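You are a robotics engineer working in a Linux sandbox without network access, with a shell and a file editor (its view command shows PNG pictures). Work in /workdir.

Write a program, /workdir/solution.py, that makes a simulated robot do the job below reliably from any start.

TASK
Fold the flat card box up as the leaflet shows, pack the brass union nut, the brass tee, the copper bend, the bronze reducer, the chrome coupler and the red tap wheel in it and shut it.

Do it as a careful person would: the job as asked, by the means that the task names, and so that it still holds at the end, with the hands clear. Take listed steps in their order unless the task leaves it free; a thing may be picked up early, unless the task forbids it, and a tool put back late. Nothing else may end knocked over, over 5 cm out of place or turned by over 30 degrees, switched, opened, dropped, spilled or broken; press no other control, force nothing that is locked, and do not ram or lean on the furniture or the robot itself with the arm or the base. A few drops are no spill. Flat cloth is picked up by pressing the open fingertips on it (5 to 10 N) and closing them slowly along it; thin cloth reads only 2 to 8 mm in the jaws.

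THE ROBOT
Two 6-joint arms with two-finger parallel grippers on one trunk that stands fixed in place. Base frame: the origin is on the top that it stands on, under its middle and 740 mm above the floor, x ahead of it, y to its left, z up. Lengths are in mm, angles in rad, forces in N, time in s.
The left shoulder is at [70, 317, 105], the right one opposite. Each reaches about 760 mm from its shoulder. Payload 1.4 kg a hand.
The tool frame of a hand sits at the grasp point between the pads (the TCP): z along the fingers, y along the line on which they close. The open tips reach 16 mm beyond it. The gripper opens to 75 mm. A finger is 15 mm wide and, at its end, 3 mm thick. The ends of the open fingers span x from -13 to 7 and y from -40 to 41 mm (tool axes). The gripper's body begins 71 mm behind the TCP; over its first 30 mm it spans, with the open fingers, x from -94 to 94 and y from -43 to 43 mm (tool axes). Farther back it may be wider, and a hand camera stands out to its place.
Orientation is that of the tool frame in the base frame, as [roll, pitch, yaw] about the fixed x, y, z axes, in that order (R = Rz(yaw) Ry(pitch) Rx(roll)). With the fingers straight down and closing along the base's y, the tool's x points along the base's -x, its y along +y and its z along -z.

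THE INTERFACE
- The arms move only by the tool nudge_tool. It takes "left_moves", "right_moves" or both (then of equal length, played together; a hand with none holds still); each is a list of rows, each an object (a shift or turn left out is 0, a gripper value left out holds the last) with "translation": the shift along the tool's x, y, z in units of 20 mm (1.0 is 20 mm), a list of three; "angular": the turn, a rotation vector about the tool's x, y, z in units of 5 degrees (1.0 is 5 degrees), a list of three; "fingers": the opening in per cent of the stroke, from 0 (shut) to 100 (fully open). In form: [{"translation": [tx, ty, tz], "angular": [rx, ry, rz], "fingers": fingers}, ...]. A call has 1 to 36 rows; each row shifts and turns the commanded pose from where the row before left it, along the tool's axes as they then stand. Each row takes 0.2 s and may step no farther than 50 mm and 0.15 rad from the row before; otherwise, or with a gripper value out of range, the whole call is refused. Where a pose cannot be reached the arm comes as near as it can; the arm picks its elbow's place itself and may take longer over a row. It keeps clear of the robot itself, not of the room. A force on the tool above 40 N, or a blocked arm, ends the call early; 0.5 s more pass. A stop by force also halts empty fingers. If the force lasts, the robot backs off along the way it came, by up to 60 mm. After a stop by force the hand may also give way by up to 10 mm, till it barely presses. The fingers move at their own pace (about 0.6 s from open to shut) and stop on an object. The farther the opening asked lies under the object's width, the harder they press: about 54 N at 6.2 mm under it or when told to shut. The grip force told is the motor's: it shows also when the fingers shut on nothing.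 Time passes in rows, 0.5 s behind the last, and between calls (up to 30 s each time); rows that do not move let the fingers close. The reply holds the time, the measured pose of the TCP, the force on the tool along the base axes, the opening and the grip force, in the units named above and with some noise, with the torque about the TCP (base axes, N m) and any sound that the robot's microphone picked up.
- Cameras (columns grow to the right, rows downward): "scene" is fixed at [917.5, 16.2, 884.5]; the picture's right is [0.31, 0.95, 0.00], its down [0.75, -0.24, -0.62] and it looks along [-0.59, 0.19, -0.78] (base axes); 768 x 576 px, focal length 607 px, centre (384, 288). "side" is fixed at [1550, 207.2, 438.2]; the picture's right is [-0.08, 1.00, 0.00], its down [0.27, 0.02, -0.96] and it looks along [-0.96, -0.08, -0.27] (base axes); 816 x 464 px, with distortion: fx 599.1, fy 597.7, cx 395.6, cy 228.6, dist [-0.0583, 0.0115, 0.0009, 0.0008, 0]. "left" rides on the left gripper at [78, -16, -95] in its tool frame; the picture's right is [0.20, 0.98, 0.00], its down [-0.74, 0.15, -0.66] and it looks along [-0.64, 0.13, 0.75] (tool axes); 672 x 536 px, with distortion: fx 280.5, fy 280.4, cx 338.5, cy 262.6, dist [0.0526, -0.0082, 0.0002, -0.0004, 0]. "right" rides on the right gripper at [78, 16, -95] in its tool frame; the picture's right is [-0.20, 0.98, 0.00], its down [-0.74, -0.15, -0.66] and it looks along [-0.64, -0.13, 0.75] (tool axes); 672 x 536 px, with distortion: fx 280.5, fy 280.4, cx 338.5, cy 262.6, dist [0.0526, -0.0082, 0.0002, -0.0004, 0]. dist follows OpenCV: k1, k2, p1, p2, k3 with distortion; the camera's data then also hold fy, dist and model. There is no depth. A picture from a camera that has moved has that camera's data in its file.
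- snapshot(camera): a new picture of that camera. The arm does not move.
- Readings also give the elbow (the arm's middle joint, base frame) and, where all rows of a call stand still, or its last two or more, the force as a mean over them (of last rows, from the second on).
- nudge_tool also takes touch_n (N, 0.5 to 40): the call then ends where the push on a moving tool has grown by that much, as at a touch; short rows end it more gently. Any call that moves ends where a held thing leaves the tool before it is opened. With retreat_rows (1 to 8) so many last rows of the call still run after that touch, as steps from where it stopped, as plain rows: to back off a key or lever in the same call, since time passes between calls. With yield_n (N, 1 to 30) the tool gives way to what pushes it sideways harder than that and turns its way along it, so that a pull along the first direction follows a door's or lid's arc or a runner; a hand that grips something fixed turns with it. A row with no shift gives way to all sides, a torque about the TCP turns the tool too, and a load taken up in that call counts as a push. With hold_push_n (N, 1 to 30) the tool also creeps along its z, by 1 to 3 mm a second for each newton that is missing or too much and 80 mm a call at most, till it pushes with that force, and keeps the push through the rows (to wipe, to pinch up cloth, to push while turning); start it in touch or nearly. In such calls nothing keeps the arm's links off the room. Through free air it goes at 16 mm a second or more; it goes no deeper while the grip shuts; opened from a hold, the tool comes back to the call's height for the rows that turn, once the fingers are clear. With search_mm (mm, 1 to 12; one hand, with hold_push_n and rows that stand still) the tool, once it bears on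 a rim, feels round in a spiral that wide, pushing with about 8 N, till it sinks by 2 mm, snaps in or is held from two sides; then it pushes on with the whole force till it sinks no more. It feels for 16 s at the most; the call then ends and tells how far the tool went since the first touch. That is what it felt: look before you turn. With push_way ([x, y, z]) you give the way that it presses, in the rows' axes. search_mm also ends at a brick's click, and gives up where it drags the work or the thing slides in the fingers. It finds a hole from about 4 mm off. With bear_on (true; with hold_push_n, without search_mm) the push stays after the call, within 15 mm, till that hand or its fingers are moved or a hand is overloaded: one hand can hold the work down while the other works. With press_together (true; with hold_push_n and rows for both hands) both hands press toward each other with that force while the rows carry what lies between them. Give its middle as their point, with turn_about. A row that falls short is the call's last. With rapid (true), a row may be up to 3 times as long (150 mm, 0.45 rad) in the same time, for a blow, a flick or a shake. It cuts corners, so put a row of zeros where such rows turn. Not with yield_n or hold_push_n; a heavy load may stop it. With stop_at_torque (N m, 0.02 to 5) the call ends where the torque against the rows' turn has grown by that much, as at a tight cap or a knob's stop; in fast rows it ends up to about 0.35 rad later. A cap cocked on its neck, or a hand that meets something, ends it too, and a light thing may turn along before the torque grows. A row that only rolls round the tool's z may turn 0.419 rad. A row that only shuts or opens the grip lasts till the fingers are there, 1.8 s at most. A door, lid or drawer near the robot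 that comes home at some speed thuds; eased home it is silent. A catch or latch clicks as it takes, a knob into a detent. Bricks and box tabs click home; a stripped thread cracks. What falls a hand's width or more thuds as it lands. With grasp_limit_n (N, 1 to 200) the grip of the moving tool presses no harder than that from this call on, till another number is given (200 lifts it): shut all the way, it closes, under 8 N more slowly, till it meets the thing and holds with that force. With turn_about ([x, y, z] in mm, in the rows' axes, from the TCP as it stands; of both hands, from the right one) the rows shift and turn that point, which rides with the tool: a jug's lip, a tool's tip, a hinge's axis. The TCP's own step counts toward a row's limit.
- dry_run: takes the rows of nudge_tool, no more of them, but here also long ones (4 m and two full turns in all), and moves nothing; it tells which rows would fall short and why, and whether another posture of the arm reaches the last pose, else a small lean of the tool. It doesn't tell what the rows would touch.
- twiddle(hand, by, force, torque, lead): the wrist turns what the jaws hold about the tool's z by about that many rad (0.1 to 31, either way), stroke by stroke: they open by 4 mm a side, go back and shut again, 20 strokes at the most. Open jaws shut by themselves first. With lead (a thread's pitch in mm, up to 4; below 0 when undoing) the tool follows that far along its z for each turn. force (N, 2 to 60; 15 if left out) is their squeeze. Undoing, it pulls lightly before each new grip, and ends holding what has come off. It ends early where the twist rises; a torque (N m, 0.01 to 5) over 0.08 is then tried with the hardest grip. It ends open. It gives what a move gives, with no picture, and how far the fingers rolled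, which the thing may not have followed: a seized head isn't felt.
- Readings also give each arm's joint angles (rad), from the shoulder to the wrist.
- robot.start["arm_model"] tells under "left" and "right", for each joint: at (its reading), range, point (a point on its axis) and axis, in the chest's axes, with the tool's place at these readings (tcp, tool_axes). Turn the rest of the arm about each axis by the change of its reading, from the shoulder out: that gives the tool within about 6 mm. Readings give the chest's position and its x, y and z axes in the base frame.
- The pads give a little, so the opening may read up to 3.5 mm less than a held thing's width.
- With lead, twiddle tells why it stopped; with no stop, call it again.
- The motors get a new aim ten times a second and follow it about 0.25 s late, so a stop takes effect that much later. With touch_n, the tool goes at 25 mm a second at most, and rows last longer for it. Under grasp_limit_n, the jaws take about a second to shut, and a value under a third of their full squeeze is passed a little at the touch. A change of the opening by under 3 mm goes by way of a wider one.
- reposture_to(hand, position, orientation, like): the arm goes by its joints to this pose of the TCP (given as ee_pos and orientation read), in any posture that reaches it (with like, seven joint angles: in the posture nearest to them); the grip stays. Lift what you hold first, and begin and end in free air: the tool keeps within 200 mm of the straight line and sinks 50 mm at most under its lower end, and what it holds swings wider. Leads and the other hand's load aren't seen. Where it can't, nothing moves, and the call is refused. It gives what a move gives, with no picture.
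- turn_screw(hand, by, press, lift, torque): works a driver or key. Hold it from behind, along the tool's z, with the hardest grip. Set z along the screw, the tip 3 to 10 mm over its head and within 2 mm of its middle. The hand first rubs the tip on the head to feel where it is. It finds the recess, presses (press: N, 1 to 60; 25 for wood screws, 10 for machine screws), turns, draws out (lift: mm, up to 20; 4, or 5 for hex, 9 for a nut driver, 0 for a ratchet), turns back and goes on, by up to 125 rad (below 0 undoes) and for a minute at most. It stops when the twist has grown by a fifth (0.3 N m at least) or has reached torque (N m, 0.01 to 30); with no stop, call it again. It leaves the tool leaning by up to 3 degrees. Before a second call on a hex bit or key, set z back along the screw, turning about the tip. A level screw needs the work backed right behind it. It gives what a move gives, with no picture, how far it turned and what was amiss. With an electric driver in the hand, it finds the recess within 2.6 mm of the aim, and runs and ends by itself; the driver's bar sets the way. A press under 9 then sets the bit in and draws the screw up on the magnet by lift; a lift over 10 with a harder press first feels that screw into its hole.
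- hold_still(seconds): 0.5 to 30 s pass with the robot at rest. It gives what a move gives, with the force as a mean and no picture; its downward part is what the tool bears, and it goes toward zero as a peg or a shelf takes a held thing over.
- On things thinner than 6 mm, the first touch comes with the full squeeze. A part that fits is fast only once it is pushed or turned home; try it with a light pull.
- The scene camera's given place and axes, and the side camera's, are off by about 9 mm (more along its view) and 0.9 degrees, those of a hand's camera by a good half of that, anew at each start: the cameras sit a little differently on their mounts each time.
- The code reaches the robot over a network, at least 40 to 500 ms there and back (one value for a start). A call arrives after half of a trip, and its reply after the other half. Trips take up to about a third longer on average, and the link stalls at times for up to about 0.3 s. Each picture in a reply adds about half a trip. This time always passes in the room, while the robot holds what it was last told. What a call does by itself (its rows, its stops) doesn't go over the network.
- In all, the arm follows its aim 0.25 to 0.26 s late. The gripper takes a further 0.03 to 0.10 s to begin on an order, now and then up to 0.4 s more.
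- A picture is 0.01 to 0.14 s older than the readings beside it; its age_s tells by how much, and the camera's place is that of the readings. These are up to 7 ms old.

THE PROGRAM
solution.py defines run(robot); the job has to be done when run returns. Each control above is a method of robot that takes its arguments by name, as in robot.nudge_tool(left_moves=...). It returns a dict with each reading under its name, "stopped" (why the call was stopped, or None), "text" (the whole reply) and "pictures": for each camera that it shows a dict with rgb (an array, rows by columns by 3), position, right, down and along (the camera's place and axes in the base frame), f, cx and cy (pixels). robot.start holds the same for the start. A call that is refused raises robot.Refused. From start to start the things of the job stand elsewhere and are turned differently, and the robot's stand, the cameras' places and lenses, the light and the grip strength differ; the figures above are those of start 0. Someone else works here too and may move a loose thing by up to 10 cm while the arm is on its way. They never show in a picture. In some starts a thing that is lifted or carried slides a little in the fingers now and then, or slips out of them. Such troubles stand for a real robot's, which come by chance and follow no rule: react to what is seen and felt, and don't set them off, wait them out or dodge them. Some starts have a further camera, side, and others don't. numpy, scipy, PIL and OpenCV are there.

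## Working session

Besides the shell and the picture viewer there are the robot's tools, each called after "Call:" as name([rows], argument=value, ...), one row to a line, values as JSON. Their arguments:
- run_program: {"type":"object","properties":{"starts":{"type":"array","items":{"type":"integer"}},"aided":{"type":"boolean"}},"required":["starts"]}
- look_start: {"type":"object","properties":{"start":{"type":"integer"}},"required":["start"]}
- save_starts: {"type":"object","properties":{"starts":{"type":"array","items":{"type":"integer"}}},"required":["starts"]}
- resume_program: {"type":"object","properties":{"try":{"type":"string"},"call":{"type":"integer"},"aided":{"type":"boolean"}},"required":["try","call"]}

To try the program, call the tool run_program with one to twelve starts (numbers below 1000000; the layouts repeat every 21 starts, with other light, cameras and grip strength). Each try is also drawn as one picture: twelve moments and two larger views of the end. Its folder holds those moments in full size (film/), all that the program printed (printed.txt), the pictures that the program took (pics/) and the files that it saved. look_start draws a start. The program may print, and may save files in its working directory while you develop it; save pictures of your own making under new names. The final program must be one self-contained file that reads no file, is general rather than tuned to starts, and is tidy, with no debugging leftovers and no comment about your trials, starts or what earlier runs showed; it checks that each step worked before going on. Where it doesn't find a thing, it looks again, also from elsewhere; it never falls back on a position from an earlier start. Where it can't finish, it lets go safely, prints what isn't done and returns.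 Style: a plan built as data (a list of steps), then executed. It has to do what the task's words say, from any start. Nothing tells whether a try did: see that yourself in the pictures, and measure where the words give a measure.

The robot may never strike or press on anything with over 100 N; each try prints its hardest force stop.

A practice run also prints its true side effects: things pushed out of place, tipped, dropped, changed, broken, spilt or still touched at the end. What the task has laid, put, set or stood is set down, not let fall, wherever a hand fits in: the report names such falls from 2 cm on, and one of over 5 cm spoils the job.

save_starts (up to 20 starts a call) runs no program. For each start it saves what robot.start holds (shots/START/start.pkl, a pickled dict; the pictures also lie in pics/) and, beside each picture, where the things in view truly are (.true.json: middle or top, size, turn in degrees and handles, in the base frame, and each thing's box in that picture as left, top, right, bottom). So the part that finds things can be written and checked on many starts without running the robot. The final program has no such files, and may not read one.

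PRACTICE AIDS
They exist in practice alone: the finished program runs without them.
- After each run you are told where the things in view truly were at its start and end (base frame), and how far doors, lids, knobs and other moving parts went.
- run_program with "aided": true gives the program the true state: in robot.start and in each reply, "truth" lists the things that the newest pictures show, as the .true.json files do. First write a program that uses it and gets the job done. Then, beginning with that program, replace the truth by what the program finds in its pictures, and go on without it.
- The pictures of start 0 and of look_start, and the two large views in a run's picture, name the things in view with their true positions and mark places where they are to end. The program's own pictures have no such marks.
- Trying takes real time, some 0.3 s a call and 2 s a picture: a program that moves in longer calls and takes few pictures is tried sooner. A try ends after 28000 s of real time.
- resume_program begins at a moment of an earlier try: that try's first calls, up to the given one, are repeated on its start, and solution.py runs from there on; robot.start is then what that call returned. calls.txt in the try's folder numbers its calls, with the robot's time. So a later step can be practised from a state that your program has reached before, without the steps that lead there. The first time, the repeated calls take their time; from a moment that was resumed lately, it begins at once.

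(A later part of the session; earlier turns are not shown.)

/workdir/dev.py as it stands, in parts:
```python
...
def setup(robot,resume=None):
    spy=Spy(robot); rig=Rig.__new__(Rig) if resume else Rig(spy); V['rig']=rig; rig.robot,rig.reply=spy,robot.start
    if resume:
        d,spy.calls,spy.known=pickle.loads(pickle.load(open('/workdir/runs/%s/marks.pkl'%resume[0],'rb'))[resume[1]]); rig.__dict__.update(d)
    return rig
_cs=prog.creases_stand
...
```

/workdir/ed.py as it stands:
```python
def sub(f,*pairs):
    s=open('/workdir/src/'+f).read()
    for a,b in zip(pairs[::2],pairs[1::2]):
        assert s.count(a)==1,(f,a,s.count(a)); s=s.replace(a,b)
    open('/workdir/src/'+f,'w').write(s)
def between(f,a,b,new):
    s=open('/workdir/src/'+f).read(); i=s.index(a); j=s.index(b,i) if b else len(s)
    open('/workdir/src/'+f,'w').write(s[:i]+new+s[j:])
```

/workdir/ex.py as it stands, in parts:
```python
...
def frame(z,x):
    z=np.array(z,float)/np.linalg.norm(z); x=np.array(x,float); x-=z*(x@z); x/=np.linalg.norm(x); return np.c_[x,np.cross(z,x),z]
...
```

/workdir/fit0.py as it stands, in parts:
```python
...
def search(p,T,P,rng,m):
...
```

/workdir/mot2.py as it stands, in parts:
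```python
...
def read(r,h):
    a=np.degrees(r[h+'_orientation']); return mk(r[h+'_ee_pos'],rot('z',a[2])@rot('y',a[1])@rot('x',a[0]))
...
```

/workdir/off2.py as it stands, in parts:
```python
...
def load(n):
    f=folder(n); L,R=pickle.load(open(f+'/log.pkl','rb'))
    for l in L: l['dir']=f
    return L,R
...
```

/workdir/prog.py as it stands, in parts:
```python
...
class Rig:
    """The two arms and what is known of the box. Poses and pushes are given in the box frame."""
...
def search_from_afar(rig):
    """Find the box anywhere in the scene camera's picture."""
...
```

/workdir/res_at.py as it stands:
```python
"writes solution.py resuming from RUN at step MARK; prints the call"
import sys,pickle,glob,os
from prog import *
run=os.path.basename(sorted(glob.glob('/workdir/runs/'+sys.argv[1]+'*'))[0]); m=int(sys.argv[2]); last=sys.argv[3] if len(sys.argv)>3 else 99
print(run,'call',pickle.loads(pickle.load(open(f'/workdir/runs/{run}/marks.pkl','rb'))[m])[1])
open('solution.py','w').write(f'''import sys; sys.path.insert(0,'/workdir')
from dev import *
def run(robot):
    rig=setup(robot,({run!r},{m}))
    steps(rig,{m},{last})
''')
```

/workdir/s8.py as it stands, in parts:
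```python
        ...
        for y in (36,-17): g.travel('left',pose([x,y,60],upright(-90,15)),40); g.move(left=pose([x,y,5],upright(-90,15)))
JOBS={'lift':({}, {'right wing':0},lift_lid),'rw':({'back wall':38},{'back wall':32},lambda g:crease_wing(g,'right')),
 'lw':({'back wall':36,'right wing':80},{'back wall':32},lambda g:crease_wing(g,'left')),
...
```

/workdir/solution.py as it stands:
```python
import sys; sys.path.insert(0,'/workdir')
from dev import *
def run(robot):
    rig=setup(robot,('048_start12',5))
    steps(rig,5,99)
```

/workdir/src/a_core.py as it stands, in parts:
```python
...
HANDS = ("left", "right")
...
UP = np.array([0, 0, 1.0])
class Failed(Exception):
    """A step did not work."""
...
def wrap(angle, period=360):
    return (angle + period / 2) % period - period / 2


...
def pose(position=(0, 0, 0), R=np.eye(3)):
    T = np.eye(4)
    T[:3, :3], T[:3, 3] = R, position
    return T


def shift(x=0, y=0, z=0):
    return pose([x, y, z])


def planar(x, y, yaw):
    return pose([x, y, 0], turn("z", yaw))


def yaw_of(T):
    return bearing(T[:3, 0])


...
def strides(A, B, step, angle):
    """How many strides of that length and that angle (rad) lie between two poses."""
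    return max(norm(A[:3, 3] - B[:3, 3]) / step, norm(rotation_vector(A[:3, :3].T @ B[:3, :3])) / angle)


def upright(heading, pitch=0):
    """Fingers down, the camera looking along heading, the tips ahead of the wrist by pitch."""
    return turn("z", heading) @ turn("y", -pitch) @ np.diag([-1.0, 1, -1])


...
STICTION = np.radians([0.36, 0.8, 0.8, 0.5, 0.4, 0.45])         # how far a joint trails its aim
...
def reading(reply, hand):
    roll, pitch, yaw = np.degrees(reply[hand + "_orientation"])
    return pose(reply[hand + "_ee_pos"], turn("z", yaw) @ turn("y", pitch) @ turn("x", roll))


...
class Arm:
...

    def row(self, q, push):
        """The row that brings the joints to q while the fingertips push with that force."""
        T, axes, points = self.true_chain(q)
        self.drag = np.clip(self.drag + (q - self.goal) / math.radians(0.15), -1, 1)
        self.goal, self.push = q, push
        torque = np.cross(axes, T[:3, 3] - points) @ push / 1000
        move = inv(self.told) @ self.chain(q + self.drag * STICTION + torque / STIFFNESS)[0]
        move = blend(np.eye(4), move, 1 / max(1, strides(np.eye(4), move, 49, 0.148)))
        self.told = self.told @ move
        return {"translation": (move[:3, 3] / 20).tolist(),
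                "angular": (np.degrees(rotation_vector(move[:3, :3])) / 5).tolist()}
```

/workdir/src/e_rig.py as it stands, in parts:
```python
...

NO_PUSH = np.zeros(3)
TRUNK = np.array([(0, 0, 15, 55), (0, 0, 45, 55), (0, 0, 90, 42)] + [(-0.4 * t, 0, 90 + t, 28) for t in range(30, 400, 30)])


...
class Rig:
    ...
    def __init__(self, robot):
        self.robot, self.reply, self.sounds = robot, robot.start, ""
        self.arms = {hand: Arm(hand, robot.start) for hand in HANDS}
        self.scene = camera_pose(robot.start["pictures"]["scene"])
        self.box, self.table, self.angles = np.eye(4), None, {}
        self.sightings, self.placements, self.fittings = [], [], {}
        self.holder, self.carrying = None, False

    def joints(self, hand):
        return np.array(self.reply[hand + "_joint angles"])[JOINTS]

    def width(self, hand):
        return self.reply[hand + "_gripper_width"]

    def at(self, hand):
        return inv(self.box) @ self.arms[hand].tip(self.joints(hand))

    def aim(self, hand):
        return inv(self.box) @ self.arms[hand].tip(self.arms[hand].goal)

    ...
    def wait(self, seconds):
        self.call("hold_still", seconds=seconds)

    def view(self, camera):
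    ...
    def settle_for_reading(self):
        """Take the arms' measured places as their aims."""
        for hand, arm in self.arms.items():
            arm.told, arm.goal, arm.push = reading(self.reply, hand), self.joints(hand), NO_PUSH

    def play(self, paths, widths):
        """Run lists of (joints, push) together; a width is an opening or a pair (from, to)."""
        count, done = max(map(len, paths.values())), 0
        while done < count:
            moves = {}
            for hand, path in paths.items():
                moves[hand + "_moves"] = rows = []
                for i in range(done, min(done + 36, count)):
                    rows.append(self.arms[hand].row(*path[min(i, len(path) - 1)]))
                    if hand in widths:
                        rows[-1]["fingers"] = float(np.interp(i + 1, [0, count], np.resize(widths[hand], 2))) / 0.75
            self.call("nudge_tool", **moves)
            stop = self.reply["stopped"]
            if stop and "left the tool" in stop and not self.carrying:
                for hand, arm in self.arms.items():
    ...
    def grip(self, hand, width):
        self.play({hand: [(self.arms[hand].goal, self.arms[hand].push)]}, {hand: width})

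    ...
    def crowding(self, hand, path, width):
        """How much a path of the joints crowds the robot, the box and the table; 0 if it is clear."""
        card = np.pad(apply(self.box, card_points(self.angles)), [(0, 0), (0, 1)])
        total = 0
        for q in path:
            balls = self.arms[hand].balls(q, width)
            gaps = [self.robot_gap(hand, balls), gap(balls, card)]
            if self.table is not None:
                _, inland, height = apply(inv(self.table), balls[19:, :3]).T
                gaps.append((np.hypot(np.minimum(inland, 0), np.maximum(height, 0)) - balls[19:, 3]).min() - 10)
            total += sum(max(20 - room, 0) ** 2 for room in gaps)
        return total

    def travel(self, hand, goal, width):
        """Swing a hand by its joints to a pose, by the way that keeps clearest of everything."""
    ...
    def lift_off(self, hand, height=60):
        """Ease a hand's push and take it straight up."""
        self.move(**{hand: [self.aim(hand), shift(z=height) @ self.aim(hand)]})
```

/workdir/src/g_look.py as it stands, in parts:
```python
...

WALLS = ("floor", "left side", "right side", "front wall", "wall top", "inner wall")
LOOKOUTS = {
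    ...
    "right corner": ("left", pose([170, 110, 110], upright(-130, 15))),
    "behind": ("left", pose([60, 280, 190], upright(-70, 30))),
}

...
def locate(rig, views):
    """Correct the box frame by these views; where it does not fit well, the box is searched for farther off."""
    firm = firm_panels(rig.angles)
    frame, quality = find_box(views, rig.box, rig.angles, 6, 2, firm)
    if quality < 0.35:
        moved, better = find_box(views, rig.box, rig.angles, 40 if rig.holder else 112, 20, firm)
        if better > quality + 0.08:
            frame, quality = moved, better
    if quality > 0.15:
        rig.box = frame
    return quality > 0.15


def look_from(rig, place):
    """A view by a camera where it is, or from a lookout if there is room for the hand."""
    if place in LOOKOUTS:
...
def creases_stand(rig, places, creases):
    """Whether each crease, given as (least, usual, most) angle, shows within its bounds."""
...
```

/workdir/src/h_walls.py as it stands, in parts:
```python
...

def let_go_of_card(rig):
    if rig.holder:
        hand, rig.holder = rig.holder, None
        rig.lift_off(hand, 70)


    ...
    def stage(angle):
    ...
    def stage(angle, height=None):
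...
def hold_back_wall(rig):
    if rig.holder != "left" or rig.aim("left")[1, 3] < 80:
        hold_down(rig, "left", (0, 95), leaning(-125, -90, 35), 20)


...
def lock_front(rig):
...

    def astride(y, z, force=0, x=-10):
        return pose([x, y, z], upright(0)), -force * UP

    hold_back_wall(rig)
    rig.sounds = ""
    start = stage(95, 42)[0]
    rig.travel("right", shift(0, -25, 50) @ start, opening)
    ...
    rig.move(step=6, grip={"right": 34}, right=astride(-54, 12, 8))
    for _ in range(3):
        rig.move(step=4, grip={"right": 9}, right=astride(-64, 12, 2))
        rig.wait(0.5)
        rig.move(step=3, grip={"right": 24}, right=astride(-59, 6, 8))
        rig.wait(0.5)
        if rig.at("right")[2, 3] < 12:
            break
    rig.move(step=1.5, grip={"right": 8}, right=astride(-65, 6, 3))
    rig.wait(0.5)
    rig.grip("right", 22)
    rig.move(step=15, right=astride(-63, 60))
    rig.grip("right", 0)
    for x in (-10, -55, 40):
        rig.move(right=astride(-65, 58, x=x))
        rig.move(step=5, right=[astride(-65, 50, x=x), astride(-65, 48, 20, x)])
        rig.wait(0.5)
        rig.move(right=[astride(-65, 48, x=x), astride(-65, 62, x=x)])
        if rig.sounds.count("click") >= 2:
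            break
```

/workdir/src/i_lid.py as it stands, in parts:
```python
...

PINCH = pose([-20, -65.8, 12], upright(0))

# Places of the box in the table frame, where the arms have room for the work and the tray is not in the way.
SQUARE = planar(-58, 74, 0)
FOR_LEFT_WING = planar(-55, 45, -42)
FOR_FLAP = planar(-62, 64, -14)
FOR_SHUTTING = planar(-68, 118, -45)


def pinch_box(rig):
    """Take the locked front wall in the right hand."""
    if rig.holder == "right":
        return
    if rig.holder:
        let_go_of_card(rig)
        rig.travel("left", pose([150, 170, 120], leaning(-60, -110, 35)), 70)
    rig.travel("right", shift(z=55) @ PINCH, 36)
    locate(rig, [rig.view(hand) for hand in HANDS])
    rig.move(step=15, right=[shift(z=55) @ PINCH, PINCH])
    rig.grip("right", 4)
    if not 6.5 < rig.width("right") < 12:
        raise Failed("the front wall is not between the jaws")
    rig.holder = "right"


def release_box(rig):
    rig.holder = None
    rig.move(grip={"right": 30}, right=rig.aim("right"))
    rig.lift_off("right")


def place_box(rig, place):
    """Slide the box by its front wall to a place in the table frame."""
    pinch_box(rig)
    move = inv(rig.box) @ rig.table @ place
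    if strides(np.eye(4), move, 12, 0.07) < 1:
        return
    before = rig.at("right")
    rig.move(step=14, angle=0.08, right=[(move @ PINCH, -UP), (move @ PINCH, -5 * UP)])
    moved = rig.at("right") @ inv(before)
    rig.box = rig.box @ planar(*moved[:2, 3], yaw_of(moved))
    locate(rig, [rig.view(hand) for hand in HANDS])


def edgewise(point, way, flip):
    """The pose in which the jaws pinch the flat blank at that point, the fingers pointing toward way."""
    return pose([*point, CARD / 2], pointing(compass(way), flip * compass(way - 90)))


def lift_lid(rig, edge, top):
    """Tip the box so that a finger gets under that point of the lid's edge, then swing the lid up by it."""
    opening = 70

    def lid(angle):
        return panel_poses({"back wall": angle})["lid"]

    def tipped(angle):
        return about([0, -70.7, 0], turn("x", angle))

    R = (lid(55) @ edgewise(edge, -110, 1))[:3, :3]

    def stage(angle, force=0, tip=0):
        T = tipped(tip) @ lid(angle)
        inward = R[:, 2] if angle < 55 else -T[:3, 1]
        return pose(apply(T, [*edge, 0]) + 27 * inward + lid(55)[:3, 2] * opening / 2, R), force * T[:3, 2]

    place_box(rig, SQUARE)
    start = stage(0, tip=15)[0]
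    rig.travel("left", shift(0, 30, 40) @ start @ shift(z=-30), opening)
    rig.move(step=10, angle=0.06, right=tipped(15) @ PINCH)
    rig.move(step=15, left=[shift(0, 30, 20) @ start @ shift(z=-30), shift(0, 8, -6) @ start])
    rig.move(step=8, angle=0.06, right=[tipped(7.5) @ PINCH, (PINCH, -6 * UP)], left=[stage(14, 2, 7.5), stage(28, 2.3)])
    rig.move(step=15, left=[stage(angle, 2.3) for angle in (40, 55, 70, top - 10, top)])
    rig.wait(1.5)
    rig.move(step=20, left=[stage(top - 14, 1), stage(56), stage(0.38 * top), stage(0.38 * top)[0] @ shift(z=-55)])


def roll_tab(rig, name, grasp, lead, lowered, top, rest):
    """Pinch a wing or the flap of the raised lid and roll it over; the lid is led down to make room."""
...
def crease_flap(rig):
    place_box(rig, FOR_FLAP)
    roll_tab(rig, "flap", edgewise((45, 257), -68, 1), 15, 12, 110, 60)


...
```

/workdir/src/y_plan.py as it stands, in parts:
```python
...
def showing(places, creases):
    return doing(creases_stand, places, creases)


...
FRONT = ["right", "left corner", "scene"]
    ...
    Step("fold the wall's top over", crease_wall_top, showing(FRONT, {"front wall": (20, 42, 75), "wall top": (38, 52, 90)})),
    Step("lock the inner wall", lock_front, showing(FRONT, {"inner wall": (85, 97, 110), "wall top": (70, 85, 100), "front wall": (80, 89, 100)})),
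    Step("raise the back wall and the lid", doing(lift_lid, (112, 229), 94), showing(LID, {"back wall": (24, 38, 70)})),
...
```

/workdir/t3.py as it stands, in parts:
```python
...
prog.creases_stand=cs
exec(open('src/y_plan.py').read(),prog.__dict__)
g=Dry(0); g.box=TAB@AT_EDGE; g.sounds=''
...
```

```bash
cd /workdir; python3 s8.py flap "[(-90,-75,-58),(45,60,74),(0,-8),(30,55),(-112,-122),(1,),(18,)]" 16; sed -i "s/'lift':({}, {'right wing':0},lift_lid)/'lift':({}, {'right wing':0},lambda g:lift_lid(g,(112,229),94)),'lift2':({'right wing':92,'left wing':92,'flap':58}, {'right wing':92},lambda g:lift_lid(g,(70,243),82))/" s8.py; for j in lift lift2 rw press; do python3 s8.py $j "[(-90,-75,-58),(55,74),(0,)]" 6; done
```

```text
flap (-90, 45, 0, 30, -122, 1, 18) 25 {'leaf': 73, 'wall': 39, 'sh': -36, 'other': 99, 'pole': 99, 'own': 32, 'tray': 55, 'miss': 0, 'card': 90}
flap (-90, 45, 0, 55, -112, 1, 18) 25 {'leaf': 45, 'wall': 27, 'sh': -42, 'other': 99, 'pole': 99, 'own': 29, 'tray': 56, 'miss': 0, 'card': 90}
flap (-90, 45, 0, 55, -122, 1, 18) 25 {'leaf': 91, 'wall': 74, 'sh': -28, 'other': 99, 'pole': 99, 'own': 38, 'tray': 41, 'miss': 0, 'card': 90}
flap (-90, 60, 0, 55, -122, 1, 18) 25 {'leaf': 84, 'wall': 76, 'sh': -29, 'other': 99, 'pole': 99, 'own': 25, 'tray': 48, 'miss': 0, 'card': 88}
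flap (-75, 45, 0, 30, -122, 1, 18) 25 {'leaf': 85, 'wall': 61, 'sh': -31, 'other': 99, 'pole': 99, 'own': 35, 'tray': 46, 'miss': 0, 'card': 76}
flap (-58, 60, 0, 30, -122, 1, 18) 24 {'leaf': 91, 'wall': 85, 'sh': -27, 'other': 99, 'pole': 99, 'own': 24, 'tray': 45, 'miss': 0, 'card': 56}
flap (-75, 60, 0, 30, -122, 1, 18) 22 {'leaf': 76, 'wall': 62, 'sh': -33, 'other': 99, 'pole': 99, 'own': 22, 'tray': 52, 'miss': 0, 'card': 73}
flap (-75, 60, 0, 55, -122, 1, 18) 22 {'leaf': 98, 'wall': 95, 'sh': -24, 'other': 99, 'pole': 99, 'own': 22, 'tray': 44, 'miss': 0, 'card': 73}
flap (-90, 74, -8, 30, -112, 1, 18) 21 {'leaf': 70, 'wall': 64, 'sh': -34, 'other': 93, 'pole': 99, 'own': 24, 'tray': 60, 'miss': 1, 'card': 74}
flap (-75, 60, 0, 55, -112, 1, 18) 21 {'leaf': 52, 'wall': 53, 'sh': -39, 'other': 99, 'pole': 99, 'own': 21, 'tray': 55, 'miss': 0, 'card': 73}
flap (-58, 45, 0, 30, -112, 1, 18) 21 {'leaf': 50, 'wall': 37, 'sh': -40, 'other': 93, 'pole': 99, 'own': 30, 'tray': 54, 'miss': 1, 'card': 60}
flap (-58, 45, 0, 30, -122, 1, 18) 21 {'leaf': 97, 'wall': 83, 'sh': -26, 'other': 99, 'pole': 99, 'own': 40, 'tray': 39, 'miss': 1, 'card': 60}
flap (-90, 60, 0, 30, -122, 1, 18) 19 {'leaf': 66, 'wall': 39, 'sh': -38, 'other': 99, 'pole': 99, 'own': 19, 'tray': 60, 'miss': 0, 'card': 88}
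flap (-75, 45, 0, 30, -112, 1, 18) 18 {'leaf': 38, 'wall': 12, 'sh': -45, 'other': 88, 'pole': 99, 'own': 26, 'tray': 61, 'miss': 0, 'card': 76}
flap (-58, 60, 0, 30, -112, 1, 18) 18 {'leaf': 44, 'wall': 42, 'sh': -42, 'other': 93, 'pole': 99, 'own': 18, 'tray': 57, 'miss': 0, 'card': 56}
flap (-90, 60, -8, 30, -112, 1, 18) 17 {'leaf': 77, 'wall': 62, 'sh': -32, 'other': 96, 'pole': 99, 'own': 36, 'tray': 58, 'miss': 2, 'card': 75}
lift (-90, 55, 0) 25 {'leaf': 92, 'wall': 88, 'sh': -26, 'other': 39, 'pole': 99, 'own': 63, 'tray': 83, 'miss': 0, 'card': 67}
lift (-90, 74, 0) 25 {'leaf': 84, 'wall': 89, 'sh': -27, 'other': 34, 'pole': 99, 'own': 48, 'tray': 92, 'miss': 0, 'card': 73}
lift (-75, 55, 0) 25 {'leaf': 99, 'wall': 99, 'sh': -22, 'other': 39, 'pole': 99, 'own': 70, 'tray': 80, 'miss': 0, 'card': 54}
lift (-75, 74, 0) 25 {'leaf': 97, 'wall': 99, 'sh': -24, 'other': 34, 'pole': 99, 'own': 56, 'tray': 89, 'miss': 0, 'card': 59}
lift (-58, 55, 0) 25 {'leaf': 99, 'wall': 99, 'sh': -18, 'other': 38, 'pole': 99, 'own': 80, 'tray': 73, 'miss': 0, 'card': 37}
lift (-58, 74, 0) 25 {'leaf': 99, 'wall': 99, 'sh': -19, 'other': 34, 'pole': 99, 'own': 66, 'tray': 83, 'miss': 0, 'card': 45}
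lift2 (-90, 55, 0) 25 {'leaf': 62, 'wall': 40, 'sh': -38, 'other': 61, 'pole': 99, 'own': 38, 'tray': 99, 'miss': 0, 'card': 88}
lift2 (-75, 55, 0) 25 {'leaf': 67, 'wall': 58, 'sh': -34, 'other': 60, 'pole': 99, 'own': 42, 'tray': 99, 'miss': 0, 'card': 73}
lift2 (-75, 74, 0) 25 {'leaf': 57, 'wall': 55, 'sh': -35, 'other': 58, 'pole': 99, 'own': 27, 'tray': 99, 'miss': 0, 'card': 72}
lift2 (-58, 55, 0) 25 {'leaf': 78, 'wall': 77, 'sh': -30, 'other': 60, 'pole': 99, 'own': 49, 'tray': 96, 'miss': 0, 'card': 56}
lift2 (-58, 74, 0) 25 {'leaf': 71, 'wall': 75, 'sh': -31, 'other': 58, 'pole': 99, 'own': 34, 'tray': 99, 'miss': 0, 'card': 55}
lift2 (-90, 74, 0) 23 {'leaf': 48, 'wall': 36, 'sh': -40, 'other': 59, 'pole': 99, 'own': 23, 'tray': 99, 'miss': 0, 'card': 87}
rw (-90, 55, 0) 25 {'leaf': 99, 'wall': 99, 'sh': -16, 'other': 94, 'pole': 93, 'own': 45, 'tray': 58, 'miss': 0, 'card': 71}
rw (-90, 74, 0) 25 {'leaf': 99, 'wall': 83, 'sh': -20, 'other': 96, 'pole': 86, 'own': 29, 'tray': 66, 'miss': 0, 'card': 77}
rw (-75, 55, 0) 25 {'leaf': 99, 'wall': 99, 'sh': -15, 'other': 94, 'pole': 99, 'own': 44, 'tray': 54, 'miss': 0, 'card': 58}
rw (-75, 74, 0) 25 {'leaf': 99, 'wall': 83, 'sh': -20, 'other': 95, 'pole': 99, 'own': 28, 'tray': 61, 'miss': 0, 'card': 65}
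rw (-58, 55, 0) 25 {'leaf': 99, 'wall': 98, 'sh': -16, 'other': 95, 'pole': 99, 'own': 45, 'tray': 49, 'miss': 0, 'card': 46}
rw (-58, 74, 0) 25 {'leaf': 99, 'wall': 79, 'sh': -21, 'other': 96, 'pole': 99, 'own': 29, 'tray': 55, 'miss': 0, 'card': 52}
press (-75, 55, 0) 25 {'leaf': 99, 'wall': 99, 'sh': 1, 'other': 31, 'pole': 29, 'own': 71, 'tray': 71, 'miss': 0, 'card': 73}
press (-58, 55, 0) 25 {'leaf': 99, 'wall': 99, 'sh': 1, 'other': 30, 'pole': 42, 'own': 69, 'tray': 57, 'miss': 0, 'card': 56}
press (-58, 74, 0) 25 {'leaf': 92, 'wall': 99, 'sh': -3, 'other': 34, 'pole': 32, 'own': 55, 'tray': 67, 'miss': 0, 'card': 55}
press (-90, 55, 0) 19 {'leaf': 95, 'wall': 99, 'sh': 2, 'other': 32, 'pole': 19, 'own': 74, 'tray': 85, 'miss': 0, 'card': 88}
press (-75, 74, 0) 17 {'leaf': 85, 'wall': 99, 'sh': -3, 'other': 35, 'pole': 17, 'own': 60, 'tray': 79, 'miss': 0, 'card': 72}
press (-90, 74, 0) 6 {'leaf': 80, 'wall': 99, 'sh': -2, 'other': 37, 'pole': 6, 'own': 65, 'tray': 91, 'miss': 0, 'card': 87}
```

```bash
cd /workdir; cat > /tmp/e.py <<'E'
from ed import *
sub('e_rig.py',
'''        count, done = max(map(len, paths.values())), 0
        while done < count:
''','''        count, done = max(map(len, paths.values())), 0
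        for hand in paths:
            self.arms[hand].mind(self.joints(hand))
        while done < count:
''',
'''                for hand, arm in self.arms.items():
                    arm.told = reading(self.reply, hand)
                    paths.setdefault(hand, [(arm.goal, arm.push)])
                row = re.search(r"row (\\d+)", self.reply["text"])
                done = min(done + (int(row[1]) - 1 if row else 0), count - 1)
''','''                row = re.search(r"row (\\d+)", self.reply["text"])
                done += int(row[1]) - 1 if row else len(rows) - 1
                for hand, arm in self.arms.items():
                    arm.told = reading(self.reply, hand)
                self.play({hand: [(arm.goal, arm.push)] * 3 for hand, arm in self.arms.items() if hand not in paths}, {})
                count = max(count, done + 3)
''',
'count, done = max(map(len, paths.values())), 0','count, done = max(map(len, paths.values()), default=0), 0',
'''            total += sum(max(20 - room, 0) ** 2 for room in gaps)
''','''            gaps.append(20 + 250 * (q[1] - FARTHEST_BACK))
            total += sum(max(20 - room, 0) ** 2 for room in gaps)
''',
'NO_PUSH = np.zeros(3)\n','NO_PUSH = np.zeros(3)\nFARTHEST_BACK = -0.6        # a shoulder that leans back more swings the elbow out behind the robot\n',
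'self.holder, self.carrying = None, False','self.holder, self.pinching, self.carrying = None, False, False')
sub('a_core.py','''    def row(self, q, push):''','''    def mind(self, q):
        """Where friction has left a free joint off its aim, pull it the way that it has to go."""
        if not self.push.any():
            self.drag = np.where(abs(self.goal - q) > STICTION / 2, np.sign(self.goal - q), self.drag)

    def row(self, q, push):''')
sub('g_look.py',
'WALLS = ("floor", "left side", "right side", "front wall", "wall top", "inner wall")',
'''PINCH = pose([-20, -65.8, 12], upright(0))
WALLS = ("floor", "left side", "right side", "front wall", "left back ear", "right back ear")''',
'''    "behind": ("left", pose([60, 280, 190], upright(-70, 30))),
''','''    "by the lid": ("left", pose([190, 190, 150], upright(-165, 25))),
''',
'''    if quality > 0.15:
        rig.box = frame
    return quality > 0.15
''','''    if quality > 0.15:
        rig.box = frame
    if rig.pinching:
        jaws = rig.at("right")
        rig.box = rig.box @ planar(*jaws[:2, 3], wrap(yaw_of(jaws), 180)) @ shift(-jaws[0, 3], -PINCH[1, 3])
    return quality > 0.15
''')
between('h_walls.py','    rig.move(step=1.5, grip={"right": 8}',None,'''    rig.move(step=1.5, grip={"right": 8}, right=astride(-65, 6, 3))
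    rig.wait(0.5)
    rig.move(grip={"right": 34}, right=astride(-64, 8))
    rig.move(step=15, right=astride(-64, 70))
    for x in (-10, -35, 25):
        on_top = pose([x, -63, 48], upright(-90, 5))
        rig.move(angle=0.14, right=shift(z=20) @ on_top)
        rig.move(step=6, right=[shift(z=3) @ on_top, (on_top, -22 * UP)])
        rig.wait(0.5)
        rig.move(right=[on_top, shift(z=20) @ on_top])
        if rig.sounds.count("click") >= 2:
            break


def front_locked(rig):
    before = dict(rig.angles)
    rig.angles.update({"inner wall": 96, "wall top": 86, "left side": 89, "right side": 89,
                       "left front ear": 90, "right front ear": 90})
    if creases_stand(rig, ["left corner", "left flank", "scene"], {"front wall": (80, 89, 100)}):
        return True
    rig.angles = before
    return False
''')
sub('h_walls.py','''    def astride(y, z, force=0, x=-10):
        return pose([x, y, z], upright(0)), -force * UP

    hold_back_wall(rig)
    rig.sounds = ""
''','''    def astride(y, z, force=0):
        return pose([-10, y, z], upright(0)), -force * UP

    hold_back_wall(rig)
''')
between('i_lid.py','PINCH = pose','def edgewise','''# Places of the box in the table frame, where the arms have room for the work and the tray is not in the way.
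SQUARE = planar(-60, 56, 0)
FOR_LEFT_WING = planar(-55, 45, -42)
FOR_SHUTTING = planar(-68, 118, -45)


def pinch_box(rig):
    """Take the locked front wall in the right hand."""
    if rig.pinching:
        return
    let_go_of_card(rig)
    for _ in range(3):
        above = rig.box @ shift(z=58) @ PINCH
        rig.travel("right", shift(z=58) @ PINCH, 36)
        if not locate(rig, [look_from(rig, "right corner"), rig.view("right")]):
            search_from_afar(rig)
        elif strides(above, rig.box @ shift(z=58) @ PINCH, 25, 0.2) < 1:
            break
    rig.move(step=15, right=[shift(z=55) @ PINCH, PINCH])
    rig.grip("right", 4)
    if not 6.5 < rig.width("right") < 12:
        raise Failed("the front wall is not between the jaws")
    rig.holder, rig.pinching = "right", True
    locate(rig, [])


def place_box(rig, place):
    """Slide the box by its front wall to a place in the table frame."""
    pinch_box(rig)
    for _ in range(3):
        move = inv(rig.box) @ rig.table @ place
        if strides(np.eye(4), move, 10, 0.07) < 1:
            return
        before, goal = rig.at("right"), move @ grasp_on_box(rig)
        rig.move(step=14, angle=0.08, right=[(goal, -UP), (goal, -5 * UP)])
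        moved = rig.at("right") @ inv(before)
        rig.box = rig.box @ planar(*moved[:2, 3], yaw_of(moved))
        locate(rig, [rig.view(hand) for hand in HANDS])


def grasp_on_box(rig):
    """The pose of the pinching hand, wherever along the wall it has come to be."""
    return pose([rig.at("right")[0, 3], *PINCH[1:3, 3]], PINCH[:3, :3])


''')
sub('i_lid.py','''    start = stage(0, tip=15)[0]
''','''    start, grasp = stage(0, tip=15)[0], grasp_on_box(rig)
''','right=tipped(15) @ PINCH)','right=tipped(15) @ grasp)','right=[tipped(7.5) @ PINCH, (PINCH, -6 * UP)]','right=[tipped(7.5) @ grasp, (grasp, -6 * UP)]',
'''    place_box(rig, FOR_FLAP)
    roll_tab(rig, "flap", edgewise((45, 257), -68, 1), 15, 12, 110, 60)''','''    place_box(rig, SQUARE)
    roll_tab(rig, "flap", edgewise((32, 257), -121, 1), 17, 12, 110, 60)''')
sub('h_walls.py','''    if rig.holder:
        hand, rig.holder = rig.holder, None
        rig.lift_off(hand, 70)
''','''    if rig.pinching:
        rig.move(grip={"right": 30}, right=rig.aim("right"))
    if rig.holder:
        rig.lift_off(rig.holder, 70)
    rig.holder, rig.pinching = None, False
''')
sub('l_shut.py','release_box(rig)','let_go_of_card(rig)')
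sub('y_plan.py','''showing(FRONT, {"inner wall": (85, 97, 110), "wall top": (70, 85, 100), "front wall": (80, 89, 100)})''','front_locked','"behind"','"by the lid"')
E
python3 /tmp/e.py 2>&1 || PYTHONPATH=. python3 /tmp/e.py; python3 build.py; sed -i 's/^prog.locate=.*/prog.locate=lambda rig,views:True/' t3.py; python3 t3.py | sed -n '/lock the inner/,$p'
```

```text
lock the inner wall t 46 + 5 miss 3.5
    11 move r 11 {'other': 24}
    12 move r 9 {'other': 24}
    14 move r 11 {'other': 18}
    15 move r 9 {'other': 18}
raise the back wall and the lid t 31 + 5 miss 0.1
fold in the right wing t 21 + 3 miss 0.1
fold in the left wing t 23 + 2 miss 0.1
    1 travel l 12 {'sh': -50}
    2 move l 4 {'wall': 43, 'sh': -51}
    3 grip l 1 {'wall': 43, 'sh': -49}
    4 move l 28 {'wall': 43, 'sh': -49}
fold in the flap t 23 + 6 miss 0.1
    2 move l 4 {'sh': -27}
    3 grip l 1 {'sh': -27}
    4 move l 19 {'sh': -27}
set the right wing upright t 16 + 3 miss 0.1
    3 move l 8 {'table': -7}
set the left wing upright t 15 + 3 miss 0.1
    3 move l 8 {'table': -7}
raise the lid again t 20 + 6 miss 0.1
    0 travel l 22 {'sh': -30}
    2 move l 7 {'sh': -30}
    3 move r+l 8 {'sh': -26}
shut the lid t 45 + 4 miss 0.2
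    11 move l+r 9 {'other': 23}
    12 move l 6 {'other': 14}
    13 move l+r 7 {'other': 14}
```

```bash
cd /workdir; python3 - <<'E'
s=open('dev.py').read()
s=s.replace("    if resume:\n","    if resume:\n        rig.__dict__.update({k:v for k,v in Rig(spy).__dict__.items() if k not in('robot','reply')})\n")
open('dev.py','w').write(s)
E
python3 res_at.py 049 11
```

```text
049_start12 call 216
```

Call:
resume_program(try="049_start12", call=216, aided=true)

```text
start 12: the program crashed; ended at 380 s after 0 calls; force stops 0; side effects: carton is still touched; picture: runs/050_start12/film.png
truly, at the start (base frame, mm): flat card box middle [245.0, 79.0, 2.0], turned 12.0 degrees; brass union nut middle [471.0, 332.0, 12.0], turned -20.0 degrees; flat card box inside top [245.0, 81.0, 3.0], turned 12.0 degrees; brass tee middle [529.0, 310.0, 14.0], turned -20.0 degrees; copper bend middle [596.0, 287.0, 13.0], turned -20.0 degrees; bronze reducer middle [495.0, 398.0, 14.0], turned -20.0 degrees; chrome coupler middle [554.0, 377.0, 14.0], turned -20.0 degrees; red tap wheel middle [612.0, 356.0, 13.0], turned -20.0 degrees; pink t-shirt middle [312.0, 496.0, 31.0], its own corners (two of the hem, then the upper outer ends) [[379.0, 426.0, 2.0], [313.0, 468.0, 1.0], [385.0, 569.0, 1.0], [317.0, 393.0, 3.0]], the middle of its top edge [300.0, 590.0, 2.0], 18% lying open; flat card box inner wall middle [276.0, -61.0, 2.0], turned to 0.0 degrees (shut 90.0, open 0.0); flat card box wall top middle [271.0, -36.0, 2.0], turned to -0.0 degrees (shut 90.0, open 0.0); flat card box lid flap middle [190.0, 333.0, 2.0], turned to 0.0 degrees (shut 90.0, open 0.0); flat card box right front ear middle [382.0, 12.0, 2.0], turned to -0.0 degrees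 (shut 90.0, open 0.0); flat card box front wall middle [265.0, -11.0, 2.0], turned to -0.0 degrees (shut 90.0, open 0.0); flat card box left front ear middle [149.0, -39.0, 2.0], turned to -0.0 degrees (shut 90.0, open 0.0); flat card box right lid wing middle [313.0, 279.0, 2.0], turned to 0.0 degrees (shut 90.0, open 0.0)
truly, at the end (base frame, mm): flat card box middle [335.0, -49.0, 1.0], turned 44.0 degrees; brass union nut middle [471.0, 332.0, 12.0], turned -20.0 degrees; flat card box inside top [334.0, -48.0, 3.0], turned 44.0 degrees; brass tee middle [529.0, 310.0, 14.0], turned -20.0 degrees; copper bend middle [596.0, 287.0, 13.0], turned -20.0 degrees; bronze reducer middle [495.0, 398.0, 14.0], turned -20.0 degrees; chrome coupler middle [554.0, 377.0, 14.0], turned -20.0 degrees; red tap wheel middle [612.0, 356.0, 13.0], turned -20.0 degrees; flat card box right back ear middle [348.0, 50.0, 30.0], turned to 98.7 degrees (shut 90.0, open 0.0); flat card box back wall middle [271.0, 16.0, 2.0], turned to 0.1 degrees (shut 90.0, open 0.0); flat card box right side middle [408.0, 23.0, 23.0], turned to 75.2 degrees (shut 90.0, open 0.0); flat card box left side middle [263.0, -120.0, 24.0], turned to 78.2 degrees (shut 90.0, open 0.0); flat card box left back ear middle [238.0, -59.0, 29.0], turned to 98.9 degrees (shut 90.0, open 0.0); flat card box right front ear middle [436.0, -45.0, 30.0], turned to 85.4 degrees (shut 90.0, open 0.0); flat card box front wall middle [400.0, -115.0, 1.0], turned to -0.3 degrees (shut 90.0, open 0.0); flat card box left front ear middle [332.0, -150.0, 29.0], turned to 83.0 degrees (shut 90.0, open 0.0)
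truly, parts that move: flat card box inner wall turns from 90 (shut) to 0 (open) degrees: 0 at the start, 0 to 0 on the way, -0 at the end; flat card box wall top turns from 90 (shut) to 0 (open) degrees: -0 at the start, -0 to -0 on the way, -0 at the end; flat card box lid flap turns from 90 (shut) to 0 (open) degrees: 0 at the start, 0 to 0 on the way, 0 at the end; flat card box right front ear turns from 90 (shut) to 0 (open) degrees: -0 at the start, -1.2 to 152.1 on the way, 85.4 at the end; flat card box front wall turns from 90 (shut) to 0 (open) degrees: -0 at the start, -0.4 to -0 on the way, -0.3 at the end; flat card box left front ear turns from 90 (shut) to 0 (open) degrees: -0 at the start, -1 to 147.5 on the way, 83 at the end; flat card box right lid wing turns from 90 (shut) to 0 (open) degrees: 0 at the start, 0 to 0 on the way, 0 at the end; flat card box left side turns from 90 (shut) to 0 (open) degrees: 78.9 at the start, 63.1 to 88.2 on the way, 78.2 at the end
Traceback (most recent call last):
  File "solution.py", line 4, in run
    rig=setup(robot,('049_start12',11))
  File "/workdir/dev.py", line 64, in setup
    rig.__dict__.update({k:v for k,v in Rig(spy).__dict__.items() if k not in('robot','reply')})
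                                        ~~~^^^^^
  File "/workdir/prog.py", line 636, in __init__
    self.arms = {hand: Arm(hand, robot.start) for hand in HANDS}
                       ~~~^^^^^^^^^^^^^^^^^^^
  File "/workdir/prog.py", line 167, in __init__
    self.mount = inv(reading(start, name) @ TIP) @ camera_pose(start["pictures"][name])
                                                               ~~~~~~~~~~~~~~~~~^^^^^^
KeyError: 'left'
```

```bash
cd /workdir; python3 - <<'E'
s=open('dev.py').read()
s=s.replace("rig.__dict__.update({k:v for k,v in Rig(spy).__dict__.items() if k not in('robot','reply')})","rig.__dict__.update({k:v for k,v in Rig(type('S',(),dict(start=pickle.load(open('/workdir/shots/0/start.pkl','rb'))))).__dict__.items() if k not in('robot','reply')})")
open('dev.py','w').write(s)
E
python3 res_at.py 049 11
```

```text
049_start12 call 216
```

Call:
resume_program(try="049_start12", call=216, aided=true)

```text
start 12: the program ran to its end; ended at 707 s after 142 calls; force stops 0; side effects: none; picture: runs/051_start12/film.png
truly, at the start (base frame, mm): flat card box middle [245.0, 79.0, 2.0], turned 12.0 degrees; brass union nut middle [471.0, 332.0, 12.0], turned -20.0 degrees; flat card box inside top [245.0, 81.0, 3.0], turned 12.0 degrees; brass tee middle [529.0, 310.0, 14.0], turned -20.0 degrees; copper bend middle [596.0, 287.0, 13.0], turned -20.0 degrees; bronze reducer middle [495.0, 398.0, 14.0], turned -20.0 degrees; chrome coupler middle [554.0, 377.0, 14.0], turned -20.0 degrees; red tap wheel middle [612.0, 356.0, 13.0], turned -20.0 degrees; pink t-shirt middle [312.0, 496.0, 31.0], its own corners (two of the hem, then the upper outer ends) [[379.0, 426.0, 2.0], [313.0, 468.0, 1.0], [385.0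, 569.0, 1.0], [317.0, 393.0, 3.0]], the middle of its top edge [300.0, 590.0, 2.0], 18% lying open; flat card box inner wall middle [276.0, -61.0, 2.0], turned to 0.0 degrees (shut 90.0, open 0.0); flat card box wall top middle [271.0, -36.0, 2.0], turned to -0.0 degrees (shut 90.0, open 0.0); flat card box lid flap middle [190.0, 333.0, 2.0], turned to 0.0 degrees (shut 90.0, open 0.0); flat card box right front ear middle [382.0, 12.0, 2.0], turned to -0.0 degrees (shut 90.0, open 0.0); flat card box front wall middle [265.0, -11.0, 2.0], turned to -0.0 degrees (shut 90.0, open 0.0); flat card box left front ear middle [149.0, -39.0, 2.0], turned to -0.0 degrees (shut 90.0, open 0.0); flat card box right lid wing middle [313.0, 279.0, 2.0], turned to 0.0 degrees (shut 90.0, open 0.0)
truly, at the end (base frame, mm): flat card box middle [267.0, -22.0, 2.0], turned 8.0 degrees; brass union nut middle [471.0, 332.0, 12.0], turned -20.0 degrees; flat card box inside top [267.0, -21.0, 3.0], turned 8.0 degrees; brass tee middle [529.0, 310.0, 14.0], turned -20.0 degrees; copper bend middle [596.0, 287.0, 13.0], turned -20.0 degrees; bronze reducer middle [495.0, 398.0, 14.0], turned -20.0 degrees; chrome coupler middle [554.0, 377.0, 14.0], turned -20.0 degrees; red tap wheel middle [612.0, 356.0, 13.0], turned -20.0 degrees; flat card box wall top middle [276.0, -88.0, 47.0], turned to 82.4 degrees (shut 90.0, open 0.0); flat card box front wall middle [277.0, -91.0, 24.0], turned to 89.4 degrees (shut 90.0, open 0.0); flat card box inner wall middle [276.0, -84.0, 25.0], turned to 96.6 degrees (shut 90.0, open 0.0); flat card box left front ear middle [208.0, -97.0, 25.0], turned to 89.6 degrees (shut 90.0, open 0.0); flat card box right front ear middle [344.0, -78.0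, 25.0], turned to 89.6 degrees (shut 90.0, open 0.0); flat card box left side middle [171.0, -35.0, 24.0], turned to 88.9 degrees (shut 90.0, open 0.0); flat card box right side middle [363.0, -9.0, 24.0], turned to 88.9 degrees (shut 90.0, open 0.0); flat card box lid flap middle [260.0, 29.0, 175.0], turned to 28.0 degrees (shut 90.0, open 0.0)
truly, parts that move: flat card box inner wall turns from 90 (shut) to 0 (open) degrees: 0 at the start, 0 to 109.3 on the way, 96.6 at the end; flat card box wall top turns from 90 (shut) to 0 (open) degrees: -0 at the start, -0 to 95.1 on the way, 82.4 at the end; flat card box lid flap turns from 90 (shut) to 0 (open) degrees: 0 at the start, 0 to 95.3 on the way, 28 at the end; flat card box right front ear turns from 90 (shut) to 0 (open) degrees: -0 at the start, -0 to 112.6 on the way, 89.6 at the end; flat card box front wall turns from 90 (shut) to 0 (open) degrees: -0 at the start, -0.3 to 91.2 on the way, 89.4 at the end; flat card box left front ear turns from 90 (shut) to 0 (open) degrees: -0 at the start, -0 to 108.5 on the way, 89.6 at the end; flat card box right lid wing turns from 90 (shut) to 0 (open) degrees: 0 at the start, 0 to 168.9 on the way, 95.3 at the end; flat card box right back ear turns from 90 (shut) to 0 (open) degrees: 98.7 at the start, 98.5 to 98.7 on the way, 98.5 at the end
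 295 t 562 real 284
   view 12 l true (-62.3 53.8 -0.0) iw=
   view 13 r true (-62.3 53.8 -0.0) iw=
     find_box (-64.3 54.5 -0.6) q0.26 0.1s
     find_box (-64.1 54.6 -0.7) q0.26 0.5s
   view 14 l true (-60.9 55.2 -0.0) fw=
     find_box (-61.6 57.0 -1.6) q0.31 0.0s
     find_box (-61.2 56.8 -1.3) q0.31 0.2s
     find_angle back wall 18 q0.33 0.3s
     find_angle flap 54 q0.41 0.1s
  CHECK True bw 18/None f 54/53.7
STEP 18 set the right wing upright call 307 t 590 real 353
   view 15 l true (-60.1 54.5 -0.0) iw=
     find_box (-58.0 58.0 -1.7) q0.30 0.0s
     find_box (-59.0 58.7 -2.6) q0.29 0.3s
     find_angle back wall 8 q0.31 0.3s
     find_angle right wing 90 q0.41 0.1s
  CHECK True bw 8/None rw 90/95.5
STEP 19 set the left wing upright call 314 t 607 real 391
   view 16 l true (-60.9 55.2 -0.0) iw=
     find_box (-61.5 54.9 -0.2) q0.28 0.0s
     find_box (-61.7 54.2 -0.1) q0.28 0.3s
     find_angle back wall 8 q0.39 0.3s
     find_angle left wing 104 q0.44 0.1s
  CHECK True bw 8/None lw 104/95.7
STEP 20 raise the lid again call 321 t 623 real 423
   view 17 l true (-61.6 44.6 -0.0) iw=
     find_box (-60.9 58.0 -0.6) q0.22 0.0s
     find_box (-60.5 46.0 -1.7) q0.27 0.3s
     find_angle back wall 30 q0.36 0.3s
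  CHECK True bw 30/None
STEP 21 shut the lid call 329 t 643 real 461
   view 18 l true (-82.8 111.1 -40.0) i
   view 19 r true (-82.8 111.1 -40.0) i
     find_box (-83.6 115.1 -40.5) q0.27 0.1s
     find_box (-84.0 115.1 -40.7) q0.27 0.5s
   view 20 l true (-82.8 111.1 -40.0) i
   view 21 r true (-82.8 111.1 -40.0) i
     find_box (-83.5 114.5 -40.8) q0.29 0.1s
     find_box (-83.1 114.2 -40.7) q0.28 0.5s
   view 22 l true (-82.8 111.1 -40.0) i
   view 23 r true (-82.8 111.1 -40.0) i
     find_box (-83.4 114.8 -41.0) q0.28 0.1s
     find_box (-83.5 114.9 -40.9) q0.28 0.5s
   view 24 l true (-84.9 97.7 -36.0) f=
     find_box (-82.6 110.7 -38.9) q0.31 0.0s
     find_box (-127.1 9.7 -20.5) q0.26 0.1s
     find_angle back wall 90 q0.31 0.3s
     find_angle lid 76 q0.33 0.2s
   view 25 l true (-81.4 96.9 -37.0) wt
     find_box (-85.5 104.7 -38.9) q0.24 0.1s
     find_box (-78.3 115.2 -37.8) q0.26 0.1s
     find_angle back wall 52 q0.30 0.5s
     find_angle lid 76 q0.29 0.4s
   view 26 s true (-81.4 96.9 -37.0) wt
     find_box (-83.1 98.9 -36.2) q0.27 0.1s
     find_box (-82.9 99.7 -36.4) q0.27 0.2s
     find_angle back wall 46 q0.26 0.8s
     find_angle lid 56 q0.33 0.6s
  CHECK False bw 46/None lid 56/60.8
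FAILED
END 22 call 358 t 705 real 575
```

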